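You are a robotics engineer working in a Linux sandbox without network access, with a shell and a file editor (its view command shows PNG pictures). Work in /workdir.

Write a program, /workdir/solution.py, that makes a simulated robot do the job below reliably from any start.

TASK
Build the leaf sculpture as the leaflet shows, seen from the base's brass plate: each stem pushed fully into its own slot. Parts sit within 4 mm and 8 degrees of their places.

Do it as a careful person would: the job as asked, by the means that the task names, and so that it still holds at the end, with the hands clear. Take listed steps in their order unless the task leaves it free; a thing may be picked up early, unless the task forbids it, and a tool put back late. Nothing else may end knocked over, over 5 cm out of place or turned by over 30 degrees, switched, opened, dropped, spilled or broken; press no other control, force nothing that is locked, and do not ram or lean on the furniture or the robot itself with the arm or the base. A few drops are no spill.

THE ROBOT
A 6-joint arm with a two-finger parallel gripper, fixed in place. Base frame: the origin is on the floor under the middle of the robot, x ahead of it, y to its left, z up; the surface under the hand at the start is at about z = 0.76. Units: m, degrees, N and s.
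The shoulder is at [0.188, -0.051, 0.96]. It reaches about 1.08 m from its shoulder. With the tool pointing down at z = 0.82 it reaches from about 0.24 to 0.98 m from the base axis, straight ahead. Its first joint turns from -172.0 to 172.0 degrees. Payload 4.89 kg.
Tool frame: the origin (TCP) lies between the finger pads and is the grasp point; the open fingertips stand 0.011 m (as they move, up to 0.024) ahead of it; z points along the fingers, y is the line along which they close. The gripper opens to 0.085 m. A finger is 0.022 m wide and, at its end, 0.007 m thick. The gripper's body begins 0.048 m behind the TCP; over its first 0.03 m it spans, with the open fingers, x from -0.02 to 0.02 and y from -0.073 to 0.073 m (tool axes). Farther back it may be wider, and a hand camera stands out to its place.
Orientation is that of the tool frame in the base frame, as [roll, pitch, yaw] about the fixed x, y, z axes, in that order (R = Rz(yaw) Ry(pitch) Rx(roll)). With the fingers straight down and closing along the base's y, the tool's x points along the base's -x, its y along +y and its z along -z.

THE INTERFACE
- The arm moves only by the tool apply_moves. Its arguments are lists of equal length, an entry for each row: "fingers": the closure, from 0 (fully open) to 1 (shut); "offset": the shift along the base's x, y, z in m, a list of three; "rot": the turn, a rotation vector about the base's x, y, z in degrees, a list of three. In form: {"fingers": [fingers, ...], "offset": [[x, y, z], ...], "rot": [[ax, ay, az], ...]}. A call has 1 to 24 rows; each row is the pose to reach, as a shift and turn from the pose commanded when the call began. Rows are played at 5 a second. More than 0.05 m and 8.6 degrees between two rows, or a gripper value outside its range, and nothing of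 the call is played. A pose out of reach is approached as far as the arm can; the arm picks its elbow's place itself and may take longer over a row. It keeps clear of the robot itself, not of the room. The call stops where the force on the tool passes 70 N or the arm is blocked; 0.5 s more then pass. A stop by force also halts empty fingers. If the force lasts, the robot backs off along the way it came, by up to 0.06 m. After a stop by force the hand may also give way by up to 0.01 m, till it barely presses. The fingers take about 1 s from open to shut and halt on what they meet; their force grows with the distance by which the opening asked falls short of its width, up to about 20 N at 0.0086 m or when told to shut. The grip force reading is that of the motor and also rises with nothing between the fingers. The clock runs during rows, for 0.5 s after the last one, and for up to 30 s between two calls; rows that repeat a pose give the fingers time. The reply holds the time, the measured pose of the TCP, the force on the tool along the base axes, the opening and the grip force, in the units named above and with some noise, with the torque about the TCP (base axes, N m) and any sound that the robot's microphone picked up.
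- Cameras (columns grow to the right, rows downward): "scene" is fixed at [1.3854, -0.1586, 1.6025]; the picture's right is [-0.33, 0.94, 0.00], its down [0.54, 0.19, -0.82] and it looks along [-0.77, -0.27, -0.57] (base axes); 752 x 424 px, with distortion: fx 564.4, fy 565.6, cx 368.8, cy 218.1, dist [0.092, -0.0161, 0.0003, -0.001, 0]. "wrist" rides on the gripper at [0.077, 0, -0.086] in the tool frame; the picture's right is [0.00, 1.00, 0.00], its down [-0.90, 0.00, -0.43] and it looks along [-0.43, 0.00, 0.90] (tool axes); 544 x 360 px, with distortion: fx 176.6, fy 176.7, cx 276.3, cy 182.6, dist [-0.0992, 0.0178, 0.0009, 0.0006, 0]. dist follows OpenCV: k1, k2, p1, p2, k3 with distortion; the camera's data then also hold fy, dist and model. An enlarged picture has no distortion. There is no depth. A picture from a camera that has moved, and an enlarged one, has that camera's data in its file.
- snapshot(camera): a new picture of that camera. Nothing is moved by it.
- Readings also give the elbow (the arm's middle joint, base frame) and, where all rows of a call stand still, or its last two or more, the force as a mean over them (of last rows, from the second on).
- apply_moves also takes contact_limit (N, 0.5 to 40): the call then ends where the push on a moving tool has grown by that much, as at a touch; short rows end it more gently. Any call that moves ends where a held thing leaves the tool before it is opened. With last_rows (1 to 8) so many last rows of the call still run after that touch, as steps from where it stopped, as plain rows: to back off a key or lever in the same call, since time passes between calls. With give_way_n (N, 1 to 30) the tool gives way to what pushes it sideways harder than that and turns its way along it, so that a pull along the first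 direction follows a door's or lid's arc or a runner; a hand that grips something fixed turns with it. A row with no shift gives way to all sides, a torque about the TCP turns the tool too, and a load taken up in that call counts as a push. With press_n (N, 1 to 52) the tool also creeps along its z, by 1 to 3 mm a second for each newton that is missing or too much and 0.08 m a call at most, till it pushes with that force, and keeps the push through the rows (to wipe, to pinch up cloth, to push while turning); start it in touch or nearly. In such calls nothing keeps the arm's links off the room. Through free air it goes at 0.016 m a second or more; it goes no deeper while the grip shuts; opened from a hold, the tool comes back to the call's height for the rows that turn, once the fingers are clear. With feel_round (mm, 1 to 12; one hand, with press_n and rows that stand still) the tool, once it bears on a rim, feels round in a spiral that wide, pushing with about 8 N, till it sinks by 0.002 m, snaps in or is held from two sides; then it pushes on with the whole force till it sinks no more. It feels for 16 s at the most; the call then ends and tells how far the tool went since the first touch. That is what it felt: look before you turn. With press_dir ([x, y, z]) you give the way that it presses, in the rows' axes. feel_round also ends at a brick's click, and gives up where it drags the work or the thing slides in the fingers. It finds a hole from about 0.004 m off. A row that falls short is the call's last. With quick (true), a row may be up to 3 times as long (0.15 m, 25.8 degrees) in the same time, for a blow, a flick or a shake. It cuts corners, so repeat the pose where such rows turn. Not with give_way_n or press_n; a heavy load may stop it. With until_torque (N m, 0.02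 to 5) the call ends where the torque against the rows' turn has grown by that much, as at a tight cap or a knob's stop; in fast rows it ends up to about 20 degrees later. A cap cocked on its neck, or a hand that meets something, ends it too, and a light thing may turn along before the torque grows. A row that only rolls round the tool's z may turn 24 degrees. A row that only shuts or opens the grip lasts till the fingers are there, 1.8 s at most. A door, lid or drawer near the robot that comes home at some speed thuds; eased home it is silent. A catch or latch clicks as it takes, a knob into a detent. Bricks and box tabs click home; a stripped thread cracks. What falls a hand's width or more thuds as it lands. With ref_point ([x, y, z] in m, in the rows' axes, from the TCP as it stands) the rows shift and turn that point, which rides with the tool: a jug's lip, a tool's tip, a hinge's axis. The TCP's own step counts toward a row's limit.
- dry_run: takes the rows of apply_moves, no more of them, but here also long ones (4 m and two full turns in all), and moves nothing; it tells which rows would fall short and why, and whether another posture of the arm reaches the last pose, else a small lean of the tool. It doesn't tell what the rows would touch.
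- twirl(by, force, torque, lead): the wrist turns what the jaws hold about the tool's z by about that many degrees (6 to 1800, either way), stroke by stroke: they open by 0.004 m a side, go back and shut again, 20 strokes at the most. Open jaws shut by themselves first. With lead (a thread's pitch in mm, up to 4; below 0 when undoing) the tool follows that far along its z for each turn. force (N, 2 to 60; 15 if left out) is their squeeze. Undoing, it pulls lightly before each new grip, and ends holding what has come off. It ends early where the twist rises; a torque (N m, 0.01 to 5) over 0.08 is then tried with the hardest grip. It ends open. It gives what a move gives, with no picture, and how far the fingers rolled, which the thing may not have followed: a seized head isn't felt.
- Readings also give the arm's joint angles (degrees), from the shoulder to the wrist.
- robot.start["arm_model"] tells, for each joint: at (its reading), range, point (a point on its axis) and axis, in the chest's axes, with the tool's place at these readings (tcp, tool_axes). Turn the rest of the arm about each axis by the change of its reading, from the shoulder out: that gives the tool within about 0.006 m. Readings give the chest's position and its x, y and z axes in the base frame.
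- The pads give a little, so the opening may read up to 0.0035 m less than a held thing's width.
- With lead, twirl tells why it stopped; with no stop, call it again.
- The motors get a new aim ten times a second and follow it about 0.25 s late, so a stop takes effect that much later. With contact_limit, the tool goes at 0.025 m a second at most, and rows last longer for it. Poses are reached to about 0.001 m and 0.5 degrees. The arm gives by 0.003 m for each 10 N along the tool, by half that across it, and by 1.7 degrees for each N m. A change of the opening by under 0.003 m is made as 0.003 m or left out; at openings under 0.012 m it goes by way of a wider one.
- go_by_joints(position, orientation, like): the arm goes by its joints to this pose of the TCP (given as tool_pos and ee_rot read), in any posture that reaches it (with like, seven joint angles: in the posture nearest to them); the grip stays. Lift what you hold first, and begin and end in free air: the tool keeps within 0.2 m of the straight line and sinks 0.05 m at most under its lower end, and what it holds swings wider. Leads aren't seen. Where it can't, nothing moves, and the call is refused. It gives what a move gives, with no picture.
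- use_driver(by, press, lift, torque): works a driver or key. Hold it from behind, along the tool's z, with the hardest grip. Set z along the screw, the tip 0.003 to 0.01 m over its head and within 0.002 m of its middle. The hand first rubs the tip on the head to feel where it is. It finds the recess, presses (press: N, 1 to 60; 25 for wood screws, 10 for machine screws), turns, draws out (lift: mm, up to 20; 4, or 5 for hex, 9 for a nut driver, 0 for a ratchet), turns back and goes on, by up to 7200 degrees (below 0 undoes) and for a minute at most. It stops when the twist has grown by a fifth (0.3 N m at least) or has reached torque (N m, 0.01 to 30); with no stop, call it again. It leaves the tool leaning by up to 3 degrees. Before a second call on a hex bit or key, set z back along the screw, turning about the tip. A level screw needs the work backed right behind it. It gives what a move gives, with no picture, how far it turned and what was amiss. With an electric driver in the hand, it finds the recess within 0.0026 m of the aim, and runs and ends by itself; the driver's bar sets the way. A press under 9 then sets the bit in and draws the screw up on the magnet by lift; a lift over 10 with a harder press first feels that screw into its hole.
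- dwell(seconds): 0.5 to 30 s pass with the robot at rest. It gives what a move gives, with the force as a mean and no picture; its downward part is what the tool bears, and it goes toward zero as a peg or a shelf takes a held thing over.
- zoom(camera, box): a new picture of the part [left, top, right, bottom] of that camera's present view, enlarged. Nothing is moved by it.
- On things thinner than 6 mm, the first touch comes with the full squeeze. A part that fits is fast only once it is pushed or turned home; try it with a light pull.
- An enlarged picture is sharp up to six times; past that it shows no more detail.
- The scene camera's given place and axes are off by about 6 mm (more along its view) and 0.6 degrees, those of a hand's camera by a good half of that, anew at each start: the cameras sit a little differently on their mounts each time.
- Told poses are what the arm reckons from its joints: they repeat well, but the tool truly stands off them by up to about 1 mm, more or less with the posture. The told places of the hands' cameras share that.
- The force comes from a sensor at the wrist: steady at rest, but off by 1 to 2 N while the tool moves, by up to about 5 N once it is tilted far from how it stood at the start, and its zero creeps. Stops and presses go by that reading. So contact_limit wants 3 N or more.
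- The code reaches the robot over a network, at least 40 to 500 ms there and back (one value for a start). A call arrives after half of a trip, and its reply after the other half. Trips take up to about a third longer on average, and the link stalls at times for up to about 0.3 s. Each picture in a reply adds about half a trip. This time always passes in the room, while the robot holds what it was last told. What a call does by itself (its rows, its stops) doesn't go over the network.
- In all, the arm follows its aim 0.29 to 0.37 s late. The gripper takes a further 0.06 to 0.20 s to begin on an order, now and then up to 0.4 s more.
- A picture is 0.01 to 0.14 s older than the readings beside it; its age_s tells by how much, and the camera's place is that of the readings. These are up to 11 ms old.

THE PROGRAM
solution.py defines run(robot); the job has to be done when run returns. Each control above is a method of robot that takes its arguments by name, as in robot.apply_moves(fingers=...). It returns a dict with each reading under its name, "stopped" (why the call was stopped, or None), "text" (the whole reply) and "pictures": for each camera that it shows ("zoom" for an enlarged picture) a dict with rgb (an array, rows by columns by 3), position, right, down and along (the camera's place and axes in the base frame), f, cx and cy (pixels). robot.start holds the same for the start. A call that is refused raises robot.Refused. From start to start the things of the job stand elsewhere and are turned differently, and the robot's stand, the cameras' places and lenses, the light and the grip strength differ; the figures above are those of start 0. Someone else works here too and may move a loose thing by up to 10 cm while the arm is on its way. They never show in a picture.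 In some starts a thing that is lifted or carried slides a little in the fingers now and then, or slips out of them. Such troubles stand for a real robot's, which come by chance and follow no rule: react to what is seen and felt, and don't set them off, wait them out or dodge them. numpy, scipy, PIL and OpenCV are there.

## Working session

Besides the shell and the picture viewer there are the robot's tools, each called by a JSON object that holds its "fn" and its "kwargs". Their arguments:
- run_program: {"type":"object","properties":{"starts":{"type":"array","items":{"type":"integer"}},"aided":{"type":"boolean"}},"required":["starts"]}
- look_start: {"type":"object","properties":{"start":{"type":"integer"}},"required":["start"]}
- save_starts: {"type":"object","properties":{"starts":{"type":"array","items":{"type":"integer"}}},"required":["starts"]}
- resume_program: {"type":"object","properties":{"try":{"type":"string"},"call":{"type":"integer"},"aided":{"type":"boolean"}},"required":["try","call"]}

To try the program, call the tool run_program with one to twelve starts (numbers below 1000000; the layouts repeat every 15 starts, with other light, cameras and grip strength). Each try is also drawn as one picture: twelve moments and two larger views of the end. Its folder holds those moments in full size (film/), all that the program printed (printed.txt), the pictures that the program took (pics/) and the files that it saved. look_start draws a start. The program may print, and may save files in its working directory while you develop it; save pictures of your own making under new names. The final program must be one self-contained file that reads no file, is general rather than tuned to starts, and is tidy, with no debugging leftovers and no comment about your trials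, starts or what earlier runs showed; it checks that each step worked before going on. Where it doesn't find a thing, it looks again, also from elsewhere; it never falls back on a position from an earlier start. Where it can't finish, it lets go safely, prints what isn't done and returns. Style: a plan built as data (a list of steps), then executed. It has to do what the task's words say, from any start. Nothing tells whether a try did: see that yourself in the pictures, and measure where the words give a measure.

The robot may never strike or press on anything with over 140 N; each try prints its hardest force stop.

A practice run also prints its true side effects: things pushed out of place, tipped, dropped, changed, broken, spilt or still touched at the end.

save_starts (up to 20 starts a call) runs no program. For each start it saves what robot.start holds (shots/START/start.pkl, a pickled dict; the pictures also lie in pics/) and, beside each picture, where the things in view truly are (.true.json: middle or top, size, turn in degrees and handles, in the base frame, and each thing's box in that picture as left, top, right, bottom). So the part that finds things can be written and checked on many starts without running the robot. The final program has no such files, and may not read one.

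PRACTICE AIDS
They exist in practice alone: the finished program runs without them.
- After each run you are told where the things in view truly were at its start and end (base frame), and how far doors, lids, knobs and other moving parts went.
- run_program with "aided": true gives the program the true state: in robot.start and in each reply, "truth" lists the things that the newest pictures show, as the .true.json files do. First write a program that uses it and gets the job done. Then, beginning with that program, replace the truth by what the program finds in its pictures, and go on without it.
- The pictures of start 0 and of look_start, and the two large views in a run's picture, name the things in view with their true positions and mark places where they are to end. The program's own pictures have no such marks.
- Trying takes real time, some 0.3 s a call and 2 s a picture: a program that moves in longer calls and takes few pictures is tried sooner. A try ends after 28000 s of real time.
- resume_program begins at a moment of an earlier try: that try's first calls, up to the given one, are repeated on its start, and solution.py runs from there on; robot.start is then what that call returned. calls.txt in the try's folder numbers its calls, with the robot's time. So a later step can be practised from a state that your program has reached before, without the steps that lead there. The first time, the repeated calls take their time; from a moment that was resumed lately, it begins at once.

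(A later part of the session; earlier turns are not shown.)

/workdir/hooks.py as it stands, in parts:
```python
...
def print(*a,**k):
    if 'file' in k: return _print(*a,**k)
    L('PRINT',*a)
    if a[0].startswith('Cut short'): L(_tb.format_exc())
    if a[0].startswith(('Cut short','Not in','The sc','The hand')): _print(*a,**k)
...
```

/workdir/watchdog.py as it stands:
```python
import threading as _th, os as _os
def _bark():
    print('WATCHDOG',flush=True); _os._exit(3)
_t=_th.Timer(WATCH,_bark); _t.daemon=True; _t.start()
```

View /workdir/runs/039_start210/film.png

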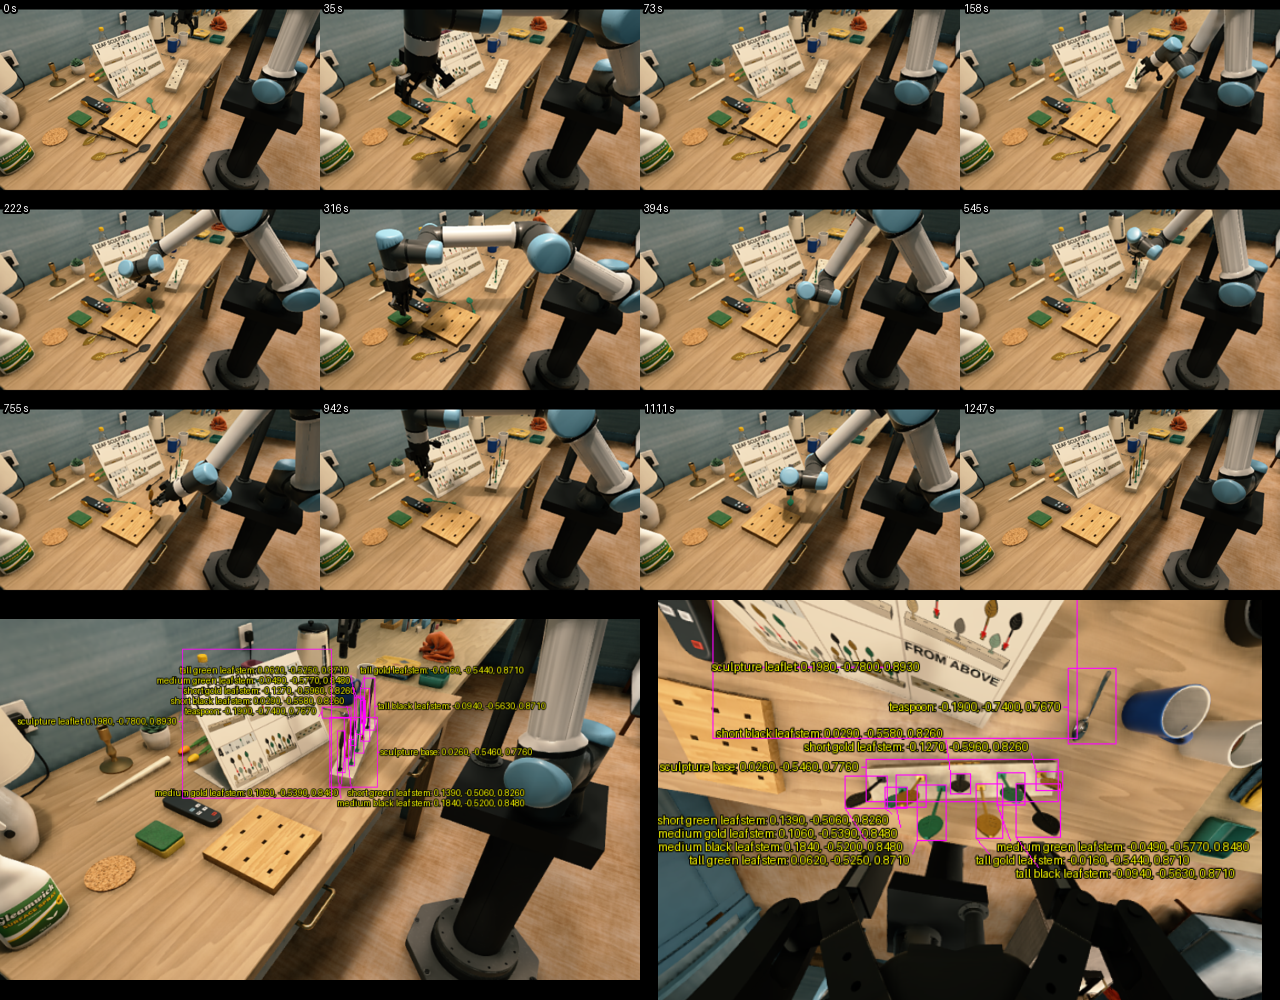

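```bash
cd /workdir; awk '{$1="";$2="";$3="";print}' runs/039_start210/calls.txt | sort | uniq -c | sort -rn | head -20; cat runs/039_start210/printed.txt; ls runs/039_start210/film; ls runs/039_start210/pics | wc -l; grep -n "contact_limit\|press_n\|feel_round\|\.play(" src/*.py
```

```text
    405    zoom
    366    apply_moves
The sculpture is built.
00_0s.png
01_35s.png
02_73s.png
03_158s.png
04_222s.png
05_316s.png
06_394s.png
07_545s.png
08_755s.png
09_942s.png
10_1111s.png
11_1247s.png
814
src/c_arm.py:208:        stop = self.play(rows + rows[-1:], **options)
src/c_arm.py:218:        return self.play(rows + rows[-1:], contact_limit=limit) is not None
src/c_arm.py:222:        self.play([self.pose] * 2)
src/k_table.py:32:        self.carry(route[1], contact_limit=self.BUMP)
src/l_work.py:89:            arm.play([arm.pose] * 2 + rows, press_n=self.TOUCH, press_dir=[0, 0, -1])
```

```bash
cd /workdir; cat src/k_table.py; cat src/l_work.py
```

```text
# ---------------------------------------------------------------------------
# What is known of the things on the table, and the looking that keeps it true
# ---------------------------------------------------------------------------

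class Table:
    EYE_HEIGHT, SAFE_HEIGHT, STEREO_STEP, BUMP = 1.16, 1.08, pose(0.04 * EY), 8.0

    def __init__(self, robot, arm):
        self.arm, self.eyes, self.clutter = arm, Eyes(robot, arm), None
        self.boards = self.base, self.block = sculpture_base(), packing_block()
        self.stems = [Stem(size, colour, self.boards) for size in LENGTHS for colour in COLOURS]
        self.in_hand = None

    def known(self, *but):
        """The stems that lie or stand at known places."""
        return [stem for stem in self.stems if stem.pose is not None and stem not in (self.in_hand, *but)]

    def space(self, margin, *but):
        return Space(self.arm.kinematics, self.clutter, self.boards, self.known(*but), margin)

    def load(self):
        """Points of the held stem, in the tool's frame."""
        return apply(inverse(self.arm.pose), self.in_hand.beads) if self.in_hand else np.zeros((0, 3))

    def way_to(self, goal, opening=0.0):
        arm, load, opening = self.arm, self.load(), round(max(opening, self.arm.opening), 3)
        return next(filter(None, (self.space(m).route(arm, arm.pose, goal, opening, load) for m in MARGINS)), None)

    def drive(self, route):
        """Go along a route; on the way down, slowly and only till a touch."""
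        self.carry(route[0])
        self.carry(route[1], contact_limit=self.BUMP)

    def travel(self, goal, opening=0.0):
        """Take the hand to this pose over all that is in the way, opening it so far if it is empty."""
        route = self.way_to(goal, opening)
        if not route:
            self.rise()
            route = self.way_to(goal, opening)
        if not route:
            raise Blocked("there is no way for the hand")
        if not self.in_hand:
            self.arm.set_opening(opening)
        self.drive(route)

    def hover(self, middles, eye=None):
        """Take the held stem, leaning as it does, to just over one of these places, best in sight of the eye."""
        arm, space, load, ranked = self.arm, self.space(MARGINS[0]), self.load(), []
        opening = round(max(arm.opening, 0), 3)
        body = np.vstack([*hand_points(opening), load])
        for (rank, middle), yaw in itertools.product(enumerate(middles), range(-150, 151, 30)):
            tool = pose(middle, turn(UP, yaw) @ arm.pose[:3, :3]) @ pose(-load.mean(0))
            tool = shifted(tool, (0.03 - space.above(space.wide, apply(tool, body))) * UP)
            if space.arm_clear(tool):
                worth = -rank / 50 if eye is None else (space.in_sight(tool, opening, apply(tool, load[::3]), eye)
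                                                        + abs(tool[:3, 1] @ unit(eye - middle)) / 4)
                ranked.append((abs(yaw) / 900 + tool[2, 3] / 2 - worth, tool))
        for _, tool in sorted(ranked, key=lambda entry: entry[0])[:5]:
            route = self.way_to(tool)
            if route:
                return self.drive(route)

    def show(self):
        """Hold the stem where the scene camera sees it well."""
        line = np.linspace(self.base.pose[:3, 3], self.block.pose[:3, 3], 4)
        line += np.maximum(INLAND + 0.01 - self.clutter.inland(line), 0)[:, None] * self.directions()[1]
        self.hover(line, self.eyes.scene.first["position"])

    def carry(self, rows, **options):
        """As Arm.follow, with the pose of a held stem kept up to date."""
        before = self.arm.pose
        try:
            self.arm.follow(rows, **options)
        finally:
            if self.in_hand:
                self.in_hand.pose = self.arm.pose @ inverse(before) @ self.in_hand.pose

    def ease(self, goal):
        self.carry(self.arm.rows_between(self.arm.pose, goal, 0.25))

    def lift(self):
        """Lift the held stem a little: straight at first, then in from the table's edge if there is room."""
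        arm, space, load = self.arm, self.space(MARGINS[1]), self.load()
        half, top = (arm.kinematics.off_mast(shifted(arm.pose, share * LIFT * UP), 0.0) for share in (0.5, 1))
        steps = space.inward_steps(half, np.vstack([*hand_points(round(arm.opening, 3)), load]), load)
        top = next(filter(space.arm_clear, (shifted(half, step) for step in steps)), top)
        self.carry(arm.rows_between(arm.pose, half, 0.25) + arm.rows_between(half, top, 0.25))

    def cross(self, goal):
        """Go from one pose high over the table to another; tells whether there was a way."""
        rows = next(self.arm.ways(self.arm.pose, goal), None)
        if rows:
            self.carry(rows[1::2] + [goal])
        return bool(rows)

    def rise(self):
        """Take the hand up over all that stands on the table, and open it wide if it is empty."""
        arm, height = self.arm, self.SAFE_HEIGHT + 0.1 * bool(self.in_hand)
        steps = [arm.kinematics.off_mast(arm.pose)]
        if self.clutter:
            steps += self.space(MARGINS[-1]).climb(steps[0], round(max(arm.opening, 0), 3), self.load())[1:]
        self.carry(arm.rows_between(arm.pose, steps[0]) + [step for step in steps[1:] if step[2, 3] < height])
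        top = arm.kinematics.nearby(shifted(arm.pose, max(height - arm.pose[2, 3], 0) * UP))
        if top is not None:
            self.carry([arm.kinematics.off_mast(row) for row in arm.rows_between(arm.pose, top, 0.5)])
        if not self.in_hand:
            arm.set_opening(arm.FULL_OPENING)

    def directions(self):
        """The level ways from the base to the block, and across that away from the robot."""
        along = unit((self.block.pose - self.base.pose)[:3, 3] * [1, 1, 0])
        across = np.cross(UP, along)
        return along, across * np.sign(across @ (self.block.pose[:3, 3] - self.arm.kinematics.origin))

    def tour(self, line):
        """Take the hand's camera along the front and then the back of a line of places; tells which at each."""
        away = self.directions()[1]
        self.rise()
        for side, offset, lean, row in ((-1, -0.17, 0.3, line), (1, 0.11, 0.0, line[::-1])):
            rotation = axes(-UP + lean * away, side * away)
            for place in row:
                eye = np.array([*(place + offset * away)[:2], self.EYE_HEIGHT + 0.1 * bool(self.in_hand)])
                tool = pose(eye - rotation @ self.eyes.mount[:3, 3], rotation)
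                tool = self.arm.kinematics.nearby(tool, (0, 12, -12, 24, -24), self.STEREO_STEP)
                if tool is not None and self.cross(tool):
                    yield side < 0

    def spot_boards(self):
        """Find the boards roughly: with the scene camera, and failing that with the hand's from all round."""
        arm, origin = self.arm, self.arm.kinematics.origin
        self.rise()
        first, chart, views = arm.pose, Chart(origin, 1.0, 0.0015), []
        for swing in (0, 25, 50, 75, 50, 25, 0, -25, -50, -75):
            if views:
                tool = arm.kinematics.nearby(arm.kinematics.swung(first, swing))
                if tool is not None:
                    self.cross(tool)
                views.append(self.eyes.wide(self.eyes.wrist))
            views[:1] = [self.eyes.wide(self.eyes.scene)]
            matches = [board.match(dark_spots(views, chart, board.top)) for board in self.boards]
            if all(count > 4.2 for count, _ in matches):
                self.base.pose, self.block.pose = (at for _, at in matches)
                return views[0]
        raise Blocked("the base or the packing block is nowhere to be seen")

    def survey(self):
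        """Look over the whole work area and find everything afresh."""
        eyes, first = self.eyes, self.clutter is None
        whole = self.spot_boards() if first else None
        along, away = self.directions()
        ends = self.base.pose[:3, 3] - 0.13 * along, self.block.pose[:3, 3] + 0.2 * along
        views, pairs = [], []
        for k, front in enumerate(self.tour(np.linspace(*ends, 5) + (not first) * 0.02 * (along + away))):
            views.append(eyes.wide(eyes.wrist))
            if front or k % 2 == 0:
                self.arm.go(self.arm.pose @ self.STEREO_STEP, pace=1.0)
                pairs.append((views[-1], eyes.wide(eyes.wrist)))
            if k == 0:
                close = eyes.close(eyes.scene, disc(self.block.pose[:3, 3] + 0.04 * away, 0.29), 0.0008, 6)
        if first:
            self.learn_cameras(views, [whole, close])
        else:
            self.refind_boards(views)
        views.append(close)
        area = np.vstack([self.base.corners(0.1 if first else 0.2), self.block.corners(0.27 if first else 0.33)])
        find_stems(self.stems, views, area)
        self.clutter = Clutter(views + [whole] * first, [DepthMap(*pair) for pair in pairs], self.boards,
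                               self.known(), np.vstack([self.base.corners(0.28), self.block.corners(0.35)]))

    def learn_cameras(self, wrist_views, scene_views):
        """Learn the table's colour in each camera, the cameras' errors and the boards' true poses."""
        for views in (wrist_views, scene_views[1:]):
            pixels = np.vstack([view.rgb[view.clear > 0][::11] for view in views])
            views[0].camera.table_colour = np.median(pixels, axis=0).astype(np.float32)
        for board in self.boards:
            count, board.pose = board.match(dark_spots(wrist_views, Chart(board.pose[:3, 3], 0.3, 0.001), board.top))
            if count < 4.2:
                raise Blocked("the base or the packing block is not where it seemed to be")
        fingertips = self.eyes.fingertips(wrist_views)
        calibrate(self.eyes.wrist, self.boards, wrist_views, 0.025, free=True, landmarks=fingertips)
        calibrate(self.eyes.scene, self.boards, scene_views, 0.06, free=False)

    def register(self, board, views, play=0.001):
        """Correct a board's pose, and with it the stems that stand in it; tells whether it is there."""
        standing = {stem: stem.hole_in(board) for stem in self.known() if stem.hole_in(board) is not None}
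        board.filled, last, told = set(standing.values()), board.pose, [view.told for view in views]
        reaches = (0.004, 0.002, 0.0015, 0.001)
        if play > 0.001:
            board.pose, reaches = self.sought(board, views), (0.008, *reaches)
        there = register(board, views, reaches, play) > 0.3
        if not there:
            board.pose = last
            for view, as_told in zip(views, told):
                view.told = as_told
        for stem in standing:
            stem.pose = board.pose @ inverse(last) @ stem.pose
        return there

    def sought(self, board, views):
        if board is self.base:
            return board.trace(views)
        at = board.match(dark_spots(views, Chart(board.pose[:3, 3], 0.3, 0.001), board.top))[1]
        if at is None:
            return board.pose
        quarters = [slid(at, (0, 0, k * np.pi / 2)) for k in range(4)]
        return max(quarters, key=lambda quarter: quarter[:3, 0] @ board.pose[:3, 0])

    def refind_boards(self, views):
        for board in self.boards:
            if not self.register(board, views):
                self.register(board, views, play=0.01)

    def search(self, middle, wanted=()):
        """Look round a place from above; find the boards, the wanted stems and those nearby afresh."""
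        middle, views = np.array([*middle[:2], TABLE]), []
        area, along = disc(middle, 0.22), self.directions()[0]
        for _ in self.tour([middle - 0.1 * along, middle + 0.1 * along]):
            views.append(self.eyes.close(self.eyes.wrist, area, 0.0009))
        views.append(self.eyes.close(self.eyes.scene, area, 0.0008))
        self.refind_boards(views)
        near = [stem for stem in self.known(*wanted) if np.hypot(*(stem.beads - middle).T[:2]).min() < 0.07]
        if near or wanted:
            find_stems([*wanted, *near], views, area, self.known(*wanted, *near))

    def glance(self, stem, also=(), detail=0.0005):
        """Both cameras' views of a stem, of where it may have slid to, and of some points, with some room round."""
        slid_down = apply(stem.pose, -0.03 * UP * (stem is self.in_hand))
        points = (np.vstack([stem.beads[::3], slid_down, *also])[:, None] + box(*[(-0.012, 0.012)] * 3)).reshape(-1, 3)
        views = [self.eyes.close(camera, points, detail, 2) for camera in (self.eyes.wrist, self.eyes.scene)]
        others = [(other.colour == stem.colour, part) for other in self.known(stem) for part in other.parts]
        for view in views:
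            view.screen([part for alike, part in others if not alike], [part for alike, part in others if alike])
        return views

    def confirm(self, stem):
        """Refine the pose of a stem that the hand is near; tells whether it is there."""
        last, spread, pivot = stem.pose, (0.002, 0.002, 0.002, 0.03, 0.03, 0.2), None
        under_collar = stem.parts[1][:, 2].min() - TABLE
        if any(stem.hole_in(board) is not None for board in self.boards):
            spread, pivot = (0.0007, 0.0007, 0.001, 0.02, 0.02, 0.05), pose(TENON * UP)
        elif abs(under_collar) < 0.0025:
            stem.pose, spread = shifted(last, -under_collar * UP), (0.002, 0.0002, 0.002, 0.01, 0.03, 0.2)
            pivot = pose(COLLAR_TOP * UP, turn(UP, bearing(last[2, :2]) - 90))
        there = stem.fit(self.glance(stem), spread, pivot, WELL_SEEN) > LIKELY
        stem.pose = stem.pose if there else last
        return there


def disc(middle, radius):
    """Points just over the table, round a place."""
    points = box(*[np.linspace(-radius, radius, 13)] * 2, (0,))
    return points[np.linalg.norm(points, axis=1) < 1.02 * radius] + [*middle[:2], TABLE + 0.01]


# ---------------------------------------------------------------------------
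# Taking stems and putting them down
# ---------------------------------------------------------------------------

class Dropped(Blocked):
    """The stem has left the fingers."""


class Builder:
    TOUCH, RIM_PUSH, HOME_PUSH = 4.0, 5.0, 12.0
    # How far a held stem may be off, along and about its axes with y across the pads, and how it may have slid
    FIRM, LOOSE = (0.0012, 0.0006, 0.0012, 0.01, 0.025, 0.12), (0.004, 0.0006, 0.004, 0.01, 0.1, 0.2)
    SLIDES = sorted(((along, angle) for along in range(-54, 19, 6) for angle in range(-98, 99, 7)
                     if abs(angle) + 0.4 * abs(along) < 36 or not along), key=lambda slide: np.hypot(*slide))
    # Where the tenon feels for its hole, one try after the other
    ASIDES = [(0, 0)] * 3 + [far * heading(angle)[:2] for far, first in ((0.0013, 0), (0.0018, 45), (0.0027, 0))
                             for angle in range(first, 360, 90)]

    def __init__(self, robot):
        self.arm = Arm(robot)
        self.table = Table(robot, self.arm)
        self.stems = {stem.name: stem for stem in self.table.stems}
        self.due, self.sought = [], None
        self.grasp, self.gripped, self.opening = None, None, None

    def survey(self):
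        """Find the boards and the stems; while one is missing, look again."""
        for _ in range(3):
            self.table.survey()
            if len(self.table.known()) == len(self.stems):
                return

    def let_go(self):
        """Open the fingers a little and draw them away along their length."""
        arm = self.arm
        arm.grip(self.opening)
        self.table.in_hand = None
        arm.go(arm.kinematics.off_mast(arm.pose @ pose(-STAND_OFF * UP), 0.0))

    def approach(self, move):
        """Bring the open hand before a stem; tells whether it still lies as planned."""
        table, stem, planned = self.table, move.stem, move.stem.pose
        self.opening = move.grasp.opening(move.margin)
        table.travel(planned @ move.grasp.tool @ pose(-STAND_OFF * UP), self.opening)
        if not table.confirm(stem) and stem is not self.sought:
            table.search(stem.beads.mean(0), [stem])
            self.sought = stem
            return False
        self.sought = None
        return stem.shift_from(planned) < 0.005

    def take(self, stem, grasp):
        """Grip a stem and lift it."""
        arm, table, tool = self.arm, self.table, stem.pose @ grasp.tool
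        if grasp.grounded:
            near, far = shifted(tool, 0.003 * UP), shifted(tool, -0.0025 * UP)
        else:
            near, far = tool @ pose(-0.004 * UP), tool
        arm.go(near @ pose((0.004 - STAND_OFF) * UP))
        if arm.feel(near, far, self.TOUCH):
            if np.linalg.norm((arm.pose - tool)[:3, 3]) > 0.004:
                self.let_go()
                raise Blocked("the fingers met something on their way")
            arm.go(shifted(arm.pose, 0.0005 * UP))
        arm.grip(0.0)
        if abs(arm.opening - grasp.width) > 0.003:
            self.let_go()
            raise Blocked("the fingers did not close on the stem")
        origin, tool, self.gripped = stem.pose, arm.pose, inverse(stem.pose) @ arm.pose
        if grasp.key[0] in ("leaf", "collar"):
            self.gripped = pose(rotation=turn(UP, 45 - (bearing(self.gripped[:, 1]) + 45) % 90)) @ self.gripped
        table.in_hand, self.grasp = stem, replace(grasp, tool=self.gripped)
        table.lift()
        self.see_held(table.glance(stem))
        if not is_upright(origin) and stem.pose[:3, 2] @ origin[:3, 2] < np.cos(np.radians(10)):
            self.lower(tool)
            stem.pose = origin
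            self.let_go()
            raise Blocked("it turns in the fingers")

    def draw(self, move):
        """Set the fingertips lightly on a stem and draw it along the table."""
        arm, stem = self.arm, move.stem
        tool, shift = stem.pose @ move.grasp.tool, (move.place.pose - stem.pose)[:3, 3] * [1, 1, 0]
        stem.failed.add(move.grasp.key[:3])
        arm.go(shifted(tool, 0.012 * UP))
        if arm.feel(shifted(tool, 0.006 * UP), shifted(tool, -0.005 * UP), self.TOUCH):
            rows = arm.rows_between(arm.pose, shifted(arm.pose, shift), 0.13)
            arm.play([arm.pose] * 2 + rows, press_n=self.TOUCH, press_dir=[0, 0, -1])
            stem.pose = shifted(stem.pose, (arm.pose - tool)[:3, 3] * [1, 1, 0])
        arm.go(shifted(arm.pose, 0.012 * UP))
        arm.go(arm.kinematics.off_mast(arm.pose @ pose((0.012 - STAND_OFF) * UP), 0.0))
        if not self.table.confirm(stem):
            self.table.search(stem.beads.mean(0), [stem])

    def check_grip(self):
        if self.table.in_hand and self.arm.opening < 0.0015:
            raise Dropped("the stem slipped out of the fingers")

    def see_held(self, views):
        """Find how the stem sits in the fingers; tells whether the views leave no doubt."""
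        self.check_grip()
        stem, tool = self.table.in_hand, self.arm.pose
        pinched = apply(self.gripped, (fingertip(0.006) - 0.005) * UP)[2]
        pivot = pose(pinched * UP, turn(UP, bearing(self.gripped[:, 1]) - 90))
        expected = stem.pose = tool @ inverse(self.gripped)
        firm = stem.fit(views, self.FIRM, pivot, WELL_SEEN)
        best, at, sure = firm, stem.pose if firm > SEEN else expected, firm > LIKELY
        for along, angle in self.SLIDES:
            stem.pose = expected @ pivot @ pose(along / 1000 * UP, turn(EY, angle)) @ inverse(pivot)
            score = stem.fit(views, self.LOOSE, pivot)
            if score > max(firm + 0.08, LIKELY, best) and not stem.is_sunk():
                sure = min(stem.support([view]) for view in views) > SEEN
                if sure or score > max(firm + 0.2, WELL_SEEN):
                    best, at, self.gripped = score, stem.pose, inverse(stem.pose) @ tool
            if best > WELL_SEEN:
                break
        stem.pose, self.grasp = at, replace(self.grasp, tool=inverse(at) @ tool)
        return sure

    def aim(self, place):
        """Look at the held stem and at its hole together; tells whether the views leave no doubt."""
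        table, stem = self.table, self.table.in_hand
        stem.pose = self.arm.pose @ inverse(self.grasp.tool)
        views = table.glance(stem, apply(place.pose, box((-0.05, 0.05), (-0.02, 0.02), (TENON,))), 0.0004)
        self.check_grip()
        if not table.register(place.board, views):
            raise Surprised("the hole is not where it was")
        return self.see_held(views)

    def room_at(self, place, most):
        """The tool's pose to let go of the held stem there, up to so far short; chooses the opening for that."""
        for margin in (MARGINS[1], 0.0):
            tool = self.table.space(margin).eased(place.pose, self.grasp, most)
            if tool is not None:
                self.opening = self.grasp.opening(margin)
                return tool
        raise Blocked("held so, it leaves no room for the hand")

    def insert(self, place):
        """Push the held stem fully into a hole."""
        arm, table, stem = self.arm, self.table, self.table.in_hand

        def over(height, aside=(0, 0)):
            return place.pose @ pose([*aside, TENON + height]) @ self.grasp.tool

        def depth(held):
            return TENON - (inverse(place.pose) @ arm.pose @ inverse(held))[2, 3]

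        sure, shown, misses = True, -np.inf, 0
        for attempt in range(len(self.ASIDES)):
            if misses == 2 and shown < 0 or not sure and attempt > shown + 3:
                table.show()
                if self.see_held(table.glance(stem)):
                    self.gripped = self.grasp.tool
                shown = attempt
            if attempt in (0, shown):
                self.room_at(place, 0.002)
                table.travel(over(0.025))
                sure = self.aim(place)
                if not sure and shown < 0:
                    continue
            self.room_at(place, 0.002)
            table.ease(over(0.006))
            sure, aside = self.aim(place), self.ASIDES[misses]
            self.room_at(place, 0.002)
            table.ease(over(0.004, aside))
            touched = arm.feel(over(0.003, aside), over(-0.003, aside), self.RIM_PUSH)
            self.check_grip()
            if not touched or depth(self.grasp.tool) > 0.001:
                arm.feel(over(0.003 - TENON, aside), over(-0.006 - TENON, aside), self.HOME_PUSH)
                sure = self.aim(place)
                if stem.shift_from(place.pose) < 0.008 and depth(self.grasp.tool) > TENON - 0.0025:
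                    return
            misses += 1
            if depth(self.grasp.tool) < -0.0015:  # it met the top early, so it has slid down in the fingers
                self.gripped, misses = shifted(self.gripped, -depth(self.gripped) * UP), min(misses, 1)
            stem.pose = arm.pose @ inverse(self.grasp.tool)
            table.ease(shifted(arm.pose, (max(depth(self.grasp.tool), 0) + 0.008) * UP))
        raise Blocked("it would not go into its hole")

    def lower(self, tool):
        """Lower the held stem till it rests, at the most to just under this pose of the tool."""
        self.arm.feel(shifted(tool, 0.004 * UP), shifted(tool, -0.002 * UP), self.TOUCH)
        self.check_grip()
        self.arm.go(shifted(self.arm.pose, 0.0007 * UP))

    def leave(self, at):
        """Let go of the held stem, and see that it stays at this pose."""
        table, stem = self.table, self.table.in_hand
        stem.pose, stem.failed = at, set()
        self.let_go()
        if not table.confirm(stem):
            table.search(stem.beads.mean(0), [stem])

    def put(self, move):
        """Put the held stem in its place; failing that, where it is best taken up again."""
        arm, table, stem = self.arm, self.table, move.stem
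        for attempt in range(3):
            place = move.place
            try:
                if place.board:
                    self.insert(place)
                else:
                    tool = self.room_at(place, 0.012)
                    table.travel(shifted(tool, 0.025 * UP))
                    self.lower(tool)
                stem.detours += [place.board] * (place.board is not table.base)
                return self.leave(place.pose)
            except Blocked as trouble:
                self.check_grip()
                if not table.in_hand:
                    raise
                print(f"{stem.name} stem: {trouble}")
                higher = arm.kinematics.off_mast(shifted(arm.pose, 0.02 * UP), 0.0)
                if arm.kinematics.joints(higher) is not None:
                    table.ease(higher)
                if isinstance(trouble, Surprised):
                    self.check_grip()
                    table.search(place.pose[:3, 3])
            if not self.see_held(table.glance(stem)):
                table.show()
                self.see_held(table.glance(stem))
            again = attempt == 0 and place.board is table.base
            move = best_move(table, stem, self.grasp, again, place.pose[None, :3, 3])[1]
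            if place.board and not (move and move.place.board is table.base):
                stem.unsuited.add(self.grasp.manner)
            if not move:
                break
        raise Blocked("held so, it has no good place")

    def carry_out(self, move):
        table, stem = self.table, move.stem
        try:
            if not self.approach(move):
                return
            if move.grasp.key[0] == "press":
                self.draw(move)
            else:
                self.take(stem, move.grasp)
                self.put(move)
        except Blocked as trouble:
            print(f"{stem.name} stem: {trouble}")
            if not table.in_hand:
                stem.failed.add(move.grasp.key[:3])
            self.empty_hand()
            table.search(stem.beads.mean(0), [stem])

    def empty_hand(self):
        """Set down what is held; if it has left the fingers, only open them."""
        if self.table.in_hand and self.arm.opening > 0.0015:
            self.set_down()
        elif self.table.in_hand:
            self.table.in_hand = None
            self.arm.grip(self.opening)

    def set_down(self):
        """Lower the held stem as it is onto a free part of the table, and let go of it."""
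        arm, table, stem = self.arm, self.table, self.table.in_hand
        spots = Planner(table.space(MARGINS[0]), stem).spots((0,))
        with suppress(Blocked):
            table.hover([apply(spot.pose, stem.length / 2 * UP) for spot in spots[:12]])
        low = shifted(arm.pose, (TABLE - 0.005 - stem.beads[:, 2].min()) * UP)
        arm.feel(low, low, self.TOUCH)
        stem.pose = arm.pose @ inverse(self.grasp.tool)
        self.let_go()

    def seat(self, names):
        """Seat these stems, and any of the earlier ones that is not in its slot; tells whether all are."""
        table, fruitless = self.table, 0
        self.due += [self.stems[name] for name in names if self.stems[name] not in self.due]
        wanted = self.due
        for _ in range(30):
            wanted = [stem for stem in wanted + [s for s in self.due if s not in wanted] if not stem.is_home()]
            if not wanted:
                return True
            for cells in (0, 1):
                table.clutter.trim(cells)
                move = choose_move(table, wanted)
                if move:
                    break
            if move:
                wanted.sort(key=lambda stem: stem is not move.stem)
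                self.carry_out(move)
            elif fruitless < 3:
                fruitless += 1
                for stem in table.stems:
                    stem.failed, stem.unsuited = set(), set()
                table.survey()
            else:
                break
        print(f"No way was found to seat: {', '.join(stem.name for stem in wanted)}")
        return False

    def inspect(self):
        """Look the sculpture over from both sides, and mend what is amiss."""
        table = self.table
        for _ in range(3):
            table.search(table.base.pose[:3, 3], table.stems)
            if all(stem.is_home() for stem in table.stems) or not self.seat([]):
                return

    def let_go_safely(self):
        """Set down what is held, and draw the hand clear."""
        self.empty_hand()
        self.table.rise()
```

```bash
cd /workdir; ls runs/039_start210/pics | head -6; cat runs/039_start210/pics/$(ls runs/039_start210/pics | grep json | sed -n 20p); echo; cat mk.sh; ls *.py | tr '\n' ' '; grep -l "70 N\|force on" runs/*/printed.txt | head -20
```

```text
000_scene.json
000_scene.png
000_wrist.json
000_wrist.png
003_zoom.json
003_zoom.png
{"position": [0.0993, -0.3962, 1.1603], "right": [0.9994, 0.0344, -0.0015], "down": [0.0266, -0.7433, 0.6684], "along": [0.0218, -0.6681, -0.7438], "f": 419.2, "cx": 19.0, "cy": 147.7, "age_s": 0.12}
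#!/bin/bash
cd /workdir
if [ "$1" = final ]; then cat src/[a-y]*.py > solution.py
else (echo "WATCH=${1:-3000}"; echo 'import os; os.environ.update(OMP_NUM_THREADS="1",OPENBLAS_NUM_THREADS="1")'; cat watchdog.py src/[a-y]*.py; echo 'cv2.setNumThreads(1)'; cat hooks.py $2) > solution.py; fi
python3 -m py_compile solution.py && python3 -m pyflakes solution.py 2>/dev/null | head
best_final_1.py body.py chk.py collect.py dev.py dev2.py e1.py e2.py ed.py final_v1.py final_v2.py hooks.py lib0.py lint.py mj.py mm.py mock.py mont.py probe.py solution.py stat_ins.py stat_piv.py stat_slide.py t_97.py t_blk.py t_cal.py t_cal2.py t_carry.py t_col.py t_col2.py t_find.py t_fit.py t_kin.py t_leaf.py t_leaf2.py t_loop.py t_map.py t_map2.py t_mast.py t_pad.py t_pad2.py t_pat.py t_plan.py t_plan2.py t_q.py t_ref.py t_rest.py t_risk.py t_route.py t_show.py t_show2.py t_slips.py t_st.py t_st2.py t_st3.py t_stats.py t_stuck.py t_why.py t_x.py t_y.py watchdog.py x_moved.py x_round.py runs/009_start13/printed.txt
```

```bash
cd /workdir; python3 - <<'EOF'
L=[l.split() for l in open('runs/039_start210/calls.txt')]
p=0; out=[]
for n,t,_,k in L:
    t=float(t); 
    out.append(('%s:%.1f'%(n,t-p)) if k!='zoom' else 'z'); p=t
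s=' '.join(out)
import re
print(re.sub(r'(z )+',lambda m:'z%d\n'%(len(m.group(0))//2) if len(m.group(0))>14 else '| ',s))
EOF
```

```text
1:1.1 2:1.5 | 7:2.0 8:1.2 9:3.0 | 14:1.5 | 21:1.8 | 26:1.5 | 31:2.4 | 36:1.6 | 41:2.4 | 46:1.5 | 51:2.3 | 56:1.5 | 61:5.5 62:1.4 | 67:2.3 | 72:1.5 | 77:2.3 | 82:5.6 83:5.2 84:1.2 | 89:1.5 | 94:2.0 | 99:33.6 100:3.2 101:11.4 | 104:1.9 105:3.4 106:1.3 107:1.5 108:1.9 | 111:5.6 112:1.0 113:3.5 | 117:2.2 | 121:1.6 122:1.9 123:1.2 124:1.2 | 128:1.6 129:2.4 130:2.8 | 134:1.9 135:2.0 | 138:8.3 139:2.2 140:4.2 | 143:1.5 144:3.6 145:1.9 146:1.8 | 149:6.0 150:1.6 151:2.6 152:2.9 153:1.2 154:1.0 155:2.1 | 158:7.5 159:1.8 | 162:1.5 163:3.5 164:1.8 165:1.8 | 168:5.6 169:1.0 170:4.4 | 174:1.7 | 178:1.5 179:2.4 180:2.9 | 184:1.8 185:1.9 | 188:5.5 189:1.8 | 192:1.5 193:3.4 194:1.8 195:1.9 | 198:5.8 199:2.2 200:1.8 | 204:1.8 | 208:1.5 209:2.4 210:1.2 211:1.2 | 215:1.5 216:2.4 217:3.2 | 220:1.7 221:1.8 | 224:10.0 225:4.2 | 229:1.6 230:3.8 231:1.3 232:1.6 233:1.8 | 237:4.2 238:2.6 239:2.9 240:1.2 241:1.6 242:2.0 | 246:6.8 | 249:1.5 250:3.6 251:1.8 252:1.9 | 255:8.9 256:2.6 257:3.0 258:1.2 259:1.5 260:1.8 | 263:5.3 264:2.6 | 267:1.4 268:3.7 269:1.2 270:1.6 271:1.8 | 274:6.9 275:5.2 276:2.4 277:8.2 | 281:1.7 | 285:1.6 286:2.4 287:2.9 | 291:1.9 292:1.8 | 295:10.8 296:2.6 297:10.6 | 300:1.4 301:3.5 302:1.2 303:1.8 304:1.8 | 308:5.4 309:4.3 | 314:2.0 | 319:1.6 320:2.5 321:3.1 | 325:2.0 326:2.0 | 329:8.0 330:1.2 331:4.2 | 334:1.5 335:3.4 336:1.8 337:1.8 | 341:6.2 342:2.4 343:4.2 | 348:1.8 | 352:1.5 353:2.4 354:3.3 | 358:1.9 359:1.8 | 362:14.1 363:5.8 | 366:1.6 367:3.6 368:1.2 369:1.8 370:1.9 | 374:5.7 375:1.4 376:4.3 | 381:1.9 | 386:1.7 387:2.4 388:3.0 | 392:1.9 393:2.0 | 396:8.3 397:1.4 398:4.2 | 401:1.5 402:3.5 403:1.7 404:1.9 | 408:5.7 409:2.6 410:2.6 | 415:1.9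 | 420:1.6 421:2.5 422:3.0 | 427:2.0 428:1.8 | 431:10.9 432:1.2 433:6.6 | 436:2.2 437:3.5 438:1.2 439:1.8 440:2.3 | 444:5.8 445:2.3 446:2.6 447:3.0 448:1.2 449:1.7 450:2.0 | 453:10.2 454:1.9 | 457:1.9 458:3.5 459:1.2 460:1.8 461:1.8 | 465:5.7 466:2.2 467:4.2 | 472:1.9 | 477:1.8 478:2.4 479:3.2 | 483:2.0 484:2.0 | 487:7.1 488:1.8 | 491:1.4 492:3.5 493:1.8 494:1.9 | 497:6.1 498:2.4 499:2.6 | 504:1.9 | 509:1.8 510:2.4 511:3.0 | 514:1.9 515:2.0 | 518:4.8 519:7.5 | 522:1.5 523:3.5 524:1.8 525:1.9 | 529:6.3 530:4.0 531:6.6 | 536:1.9 | 541:1.6 542:2.3 543:1.3 | 548:1.6 549:1.2 | 554:1.7 555:2.3 556:1.2 557:5.8 558:1.8 | 563:4.8 564:5.8 | 569:1.8 | 574:1.7 575:2.1 576:1.2 577:1.3 | 582:1.7 583:2.4 584:3.1 | 589:2.1 590:2.0 | 593:19.0 594:1.4 595:7.4 | 598:1.7 599:4.3 600:1.2 601:1.8 602:1.8 | 606:7.8 607:5.2 608:1.2 609:12.2 610:3.0 611:1.2 612:1.4 613:1.8 | 616:8.7 617:3.8 618:1.8 | 622:1.4 623:3.5 624:1.8 625:1.9 | 629:6.0 630:3.6 631:4.2 | 636:1.9 | 641:1.7 642:2.4 643:3.0 | 648:2.1 649:2.0 | 653:10.5 654:7.4 | 658:1.5 659:3.8 660:1.2 661:1.6 662:1.8 | 666:5.2 667:3.4 668:3.1 669:1.2 670:1.6 671:1.8 | 675:11.0 676:1.8 | 680:1.7 681:3.6 682:1.2 683:1.6 684:1.9 | 688:5.6 689:1.9 690:4.3 | 695:1.8 | 700:1.6 701:2.4 702:3.2 | 707:2.0 708:1.8 | 712:8.7 713:1.0 714:1.8 | 717:1.4 718:3.4 719:1.8 720:1.9 | 723:5.7 724:3.0 725:6.7 | 730:1.8 | 735:1.6 736:2.1 737:1.2 738:1.2 | 743:1.6 744:2.4 745:3.1 | 750:2.0 751:1.8 | 754:2.1 755:1.2 756:3.4 | 759:1.8 | 762:5.4 763:1.5 | 766:1.8 | 770:10.4 771:1.2
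```

```bash
cd /workdir; cat hooks.py | head -70; ./mk.sh 3000
```

```text
# ---- dev hooks ----
import time as _time, pickle as _pickle, resource as _res, traceback as _tb
_T={}; _R={}; _log=open('log.txt','w',buffering=1); _n=[0]
def L(*a): print('%4d %6.1f'%(_R.get('calls',0),_R.get('clock',0)),*a,file=_log)
def _r(v,k=1e3,d=1): return np.round(np.asarray(v,float)*k,d).tolist()
class _Robot:
    def __init__(s,r):
        s.r=r; s.start=r.start; s.Refused=r.Refused; s.keep(r.start); _R['calls']=0
    def keep(s,x):
        _R['calls']=_R.get('calls',0)+1
        if 'clock' in x: _R['clock']=x['clock']
        for t in x.get('truth') or []:
            o=_T.get(t['name']); h=_R.get('table') and _R['table'].in_hand; h=h and h.name+' leaf stem'
            if o and 'centre' in t and t['name']!='mug' and not (h==t['name'] or o.get('held')) and (np.linalg.norm(np.subtract(o['centre'],t['centre']))>.003 or abs((o.get('yaw',0)-t.get('yaw',0)+180)%360-180)>6): L('   SHIFTED',t['name'],_r(np.subtract(t['centre'],o['centre']),1e3,0),'yaw',o.get('yaw'),t.get('yaw'),'since',o['call'])
            _T[t['name']]=dict(t,call=_R['calls'],held=h==t['name'])
        return x
    def zoom(s,**k): return s.keep(s.r.zoom(**k))
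    def apply_moves(s,**k):
        x=s.keep(s.r.apply_moves(**k))
        if x['stopped']: L('   stop',x['stopped'][:75],'F',x['ft_force'],'w',x['grip_width'])
        for l in x['text'].split('\n'):
            if 'reach' in l or 'sound' in l or 'thud' in l or 'click' in l: L('   ',l[:150])
        return x
def _err(s):
    t=_T.get(s.name+' leaf stem')
    if s.pose is None: return 'NONE'
    if not t: return ''
    return 'err%s tilt %.0f/%s%s'%(_r(apply(s.pose,UP*s.length/2)-t['centre']),np.degrees(np.arccos(s.pose[2,2])),t['tilt'],' OLD' if t['call']<_R['calls']-6 else '')
def _berr(b):
    t=next((t for n,t in _T.items() if 'size' in t and abs(t['size'][0]-b.size[0])<.002 and abs(t['size'][1]-b.size[1])<.002),None)
    return '' if not t else 'err%s yaw %.1f/%s'%(_r(b.pose[:2,3]-t['centre'][:2]),bearing(b.pose[:3,0]),t['yaw'])
def _pic(tag,views,things):
    ims=[]
    for v in views:
        im=v.rgb.copy(); im[v.clear==0]//=2
        for th in things:
            for p in v.project(apply(th.pose,th.outline(v)[0]))[0]: cv2.circle(im,tuple(np.round(np.clip(p,-1e4,1e4)*16).astype(int).tolist()),14,(255,0,255),-1,cv2.LINE_AA,4)
        ims.append(im)
    H=max(i.shape[0] for i in ims)
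    cv2.imwrite('d%04d_%s.jpg'%(_R['calls'],tag),np.hstack([np.pad(i,((0,H-i.shape[0]),(0,4),(0,0))) for i in ims])[:,:,::-1])
def _wrap(owner,name,after=None,before=None):
    f=owner[name] if isinstance(owner,dict) else getattr(owner,name)
    def g(*a,**k):
        c=before(*a,**k) if before else None; t=_time.process_time(); x=f(*a,**k); _R['dt']=_time.process_time()-t
        if after: after(x,c,*a,**k)
        return x
    if isinstance(owner,dict): owner[name]=g
    else: setattr(owner,name,g)
def _all(t):
    L('base',_berr(t.base),'block',_berr(t.block),'cpu %.0f'%_R['dt'],'rss',_res.getrusage(0).ru_maxrss//1024)
    for s in t.stems: L('     ',s.name,_err(s),'HOME'*int(s.is_home()))
def _state(t,tag):
    d=dict(K=t.arm.kinematics,clutter=t.clutter,boards=t.boards,stems=t.stems,reading={k:v for k,v in t.arm.reading.items() if k!='pictures'},cams=[(c.error,c.table_colour) for c in (t.eyes.wrist,t.eyes.scene)])
    d['clutter']=dict(t.clutter.__dict__,chart=t.clutter.chart.__dict__); d['K']=d['K'].__dict__; d['boards']=[b.pose for b in t.boards]; d['stems']=[(s.name,s.pose,s.failed) for s in t.stems]
    _pickle.dump(d,open('s%04d_%s.pkl'%(_R['calls'],tag),'wb'))
_wrap(Table,'survey',lambda x,c,t:(_all(t),_state(t,'survey')),lambda t:L('SURVEY'))
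_wrap(Table,'search',lambda x,c,t,*a:_all(t),lambda t,m,*a:L('SEARCH',_r(m,1,3)))
def _dv(v): return dict(v.__dict__,shades=None,screens=None,rgb=cv2.imencode('.jpg',v.rgb,[1,98])[1],clear=cv2.imencode('.png',v.clear)[1],framed=cv2.imencode('.png',v.framed)[1],camera=(v.camera.name,v.camera.error,v.camera.table_colour))
def _fs(x,c,stems,views,area,known=()):
    if any(s.pose is None for s in stems): _pickle.dump(dict(views=[_dv(v) for v in views],area=area,stems=[(s.name,p,s.pose) for s,p in zip(stems,c)],known=[(s.name,s.pose) for s in known],boards=[b.pose for b in stems[0].boards],truth=_T),open('m%04d.pkl'%_R['calls'],'wb'))
_wrap(globals(),'find_stems',_fs,lambda stems,*a:[s.pose for s in stems])
_wrap(Builder,'lower',None,lambda b,t:L('   lower',_r(t[:3,3],1,3)))
_wrap(Table,'show',None,lambda t:L('SHOW'))
_wrap(Board,'match',lambda x,c,b,*a:L('   match %.1f'%x[0]))
def _mv(m,c,t,w):
    if not m: L('NO MOVE',[s.name for s in w]); _state(t,'nomove'); return
    L('MOVE',m.stem.name,m.grasp.key,'G'*int(m.grasp.grounded),'m',m.margin,'->','lay' if not m.place.board else 'SLOT' if m.place.board is t.base else 'hole',_r(m.place.pose[:3,3],1,3),'cpu %.1f'%_R['dt'])
_wrap(globals(),'choose_move',_mv)
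def _fq(x,c,s,views,*a,**k): _R.setdefault('q',[]).append(x); _R['views']=views
```

{"fn": "run_program", "kwargs": {"starts": [210], "aided": true}}

```text
start 210: the program ran to its end; ended at 1236 s after 770 calls; force stops 0; side effects: none; picture: runs/040_start210/film.png
truly, at the start (base frame, m): sculpture base middle [0.026, -0.546, 0.776], turned 14.0 degrees; short gold leaf stem middle [0.693, -0.625, 0.765], turned 80.0 degrees; short green leaf stem middle [0.44, -0.404, 0.765], turned 90.0 degrees; short black leaf stem middle [0.611, -0.663, 0.765], turned -95.0 degrees; medium gold leaf stem middle [0.719, -0.506, 0.765], turned -135.0 degrees; medium green leaf stem middle [0.369, -0.531, 0.765], turned 136.0 degrees; medium black leaf stem middle [0.658, -0.42, 0.765], turned -113.0 degrees; tall gold leaf stem middle [0.559, -0.757, 0.774], turned 89.0 degrees; tall green leaf stem middle [0.438, -0.695, 0.765], turned 20.0 degrees; tall black leaf stem middle [0.678, -0.625, 0.774], turned 107.0 degrees; sculpture leaflet middle [0.198, -0.78, 0.893], turned 171.0 degrees; teaspoon middle [-0.19, -0.74, 0.767], turned 80.0 degrees; right table drawer middle [-0.15, -0.56, 0.65], slid to 0.0 (shut 0.0, open 0.33)
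truly, at the end (base frame, m): sculpture base middle [0.026, -0.546, 0.776], turned 14.0 degrees; short gold leaf stem middle [-0.127, -0.595, 0.826], turned -167.0 degrees; short green leaf stem middle [0.139, -0.506, 0.826], turned 12.0 degrees; short black leaf stem middle [0.029, -0.558, 0.826], turned 12.0 degrees; medium gold leaf stem middle [0.106, -0.539, 0.848], turned 13.0 degrees; medium green leaf stem middle [-0.049, -0.577, 0.848], turned 11.0 degrees; medium black leaf stem middle [0.184, -0.52, 0.848], turned -169.0 degrees; tall gold leaf stem middle [-0.016, -0.544, 0.871], turned 12.0 degrees; tall green leaf stem middle [0.062, -0.525, 0.871], turned -167.0 degrees; tall black leaf stem middle [-0.093, -0.563, 0.871], turned 12.0 degrees; sculpture leaflet middle [0.198, -0.78, 0.893], turned 171.0 degrees; teaspoon middle [-0.19, -0.74, 0.767], turned 80.0 degrees
truly, parts that move: right table drawer slides from 0 (shut) to 330 (open) mm: 0 at the start, 0 to 0 on the way, 0 at the end; remote power key slides from 0 (shut) to 2 (open) mm: -0 at the start, -0 to -0 on the way, -0 at the end; remote louder key slides from 0 (shut) to 2 (open) mm: -0 at the start, -0 to -0 on the way, -0 at the end; remote channel key slides from 0 (shut) to 2 (open) mm: -0 at the start, -0 to -0 on the way, -0 at the end; remote quieter key slides from 0 (shut) to 2 (open) mm: -0 at the start, -0 to -0 on the way, -0 at the end; remote mute key slides from 0 (shut) to 2 (open) mm: -0 at the start, -0 to -0 on the way, -0 at the end; spray trigger turns from 0 (shut) to 20 (open) degrees: -0 at the start, -0 to -0 on the way, -0 at the end; left table drawer slides from 0 (shut) to 330 (open) mm: 0 at the start, 0 to 0 on the way, 0 at the end
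The sculpture is built.
```

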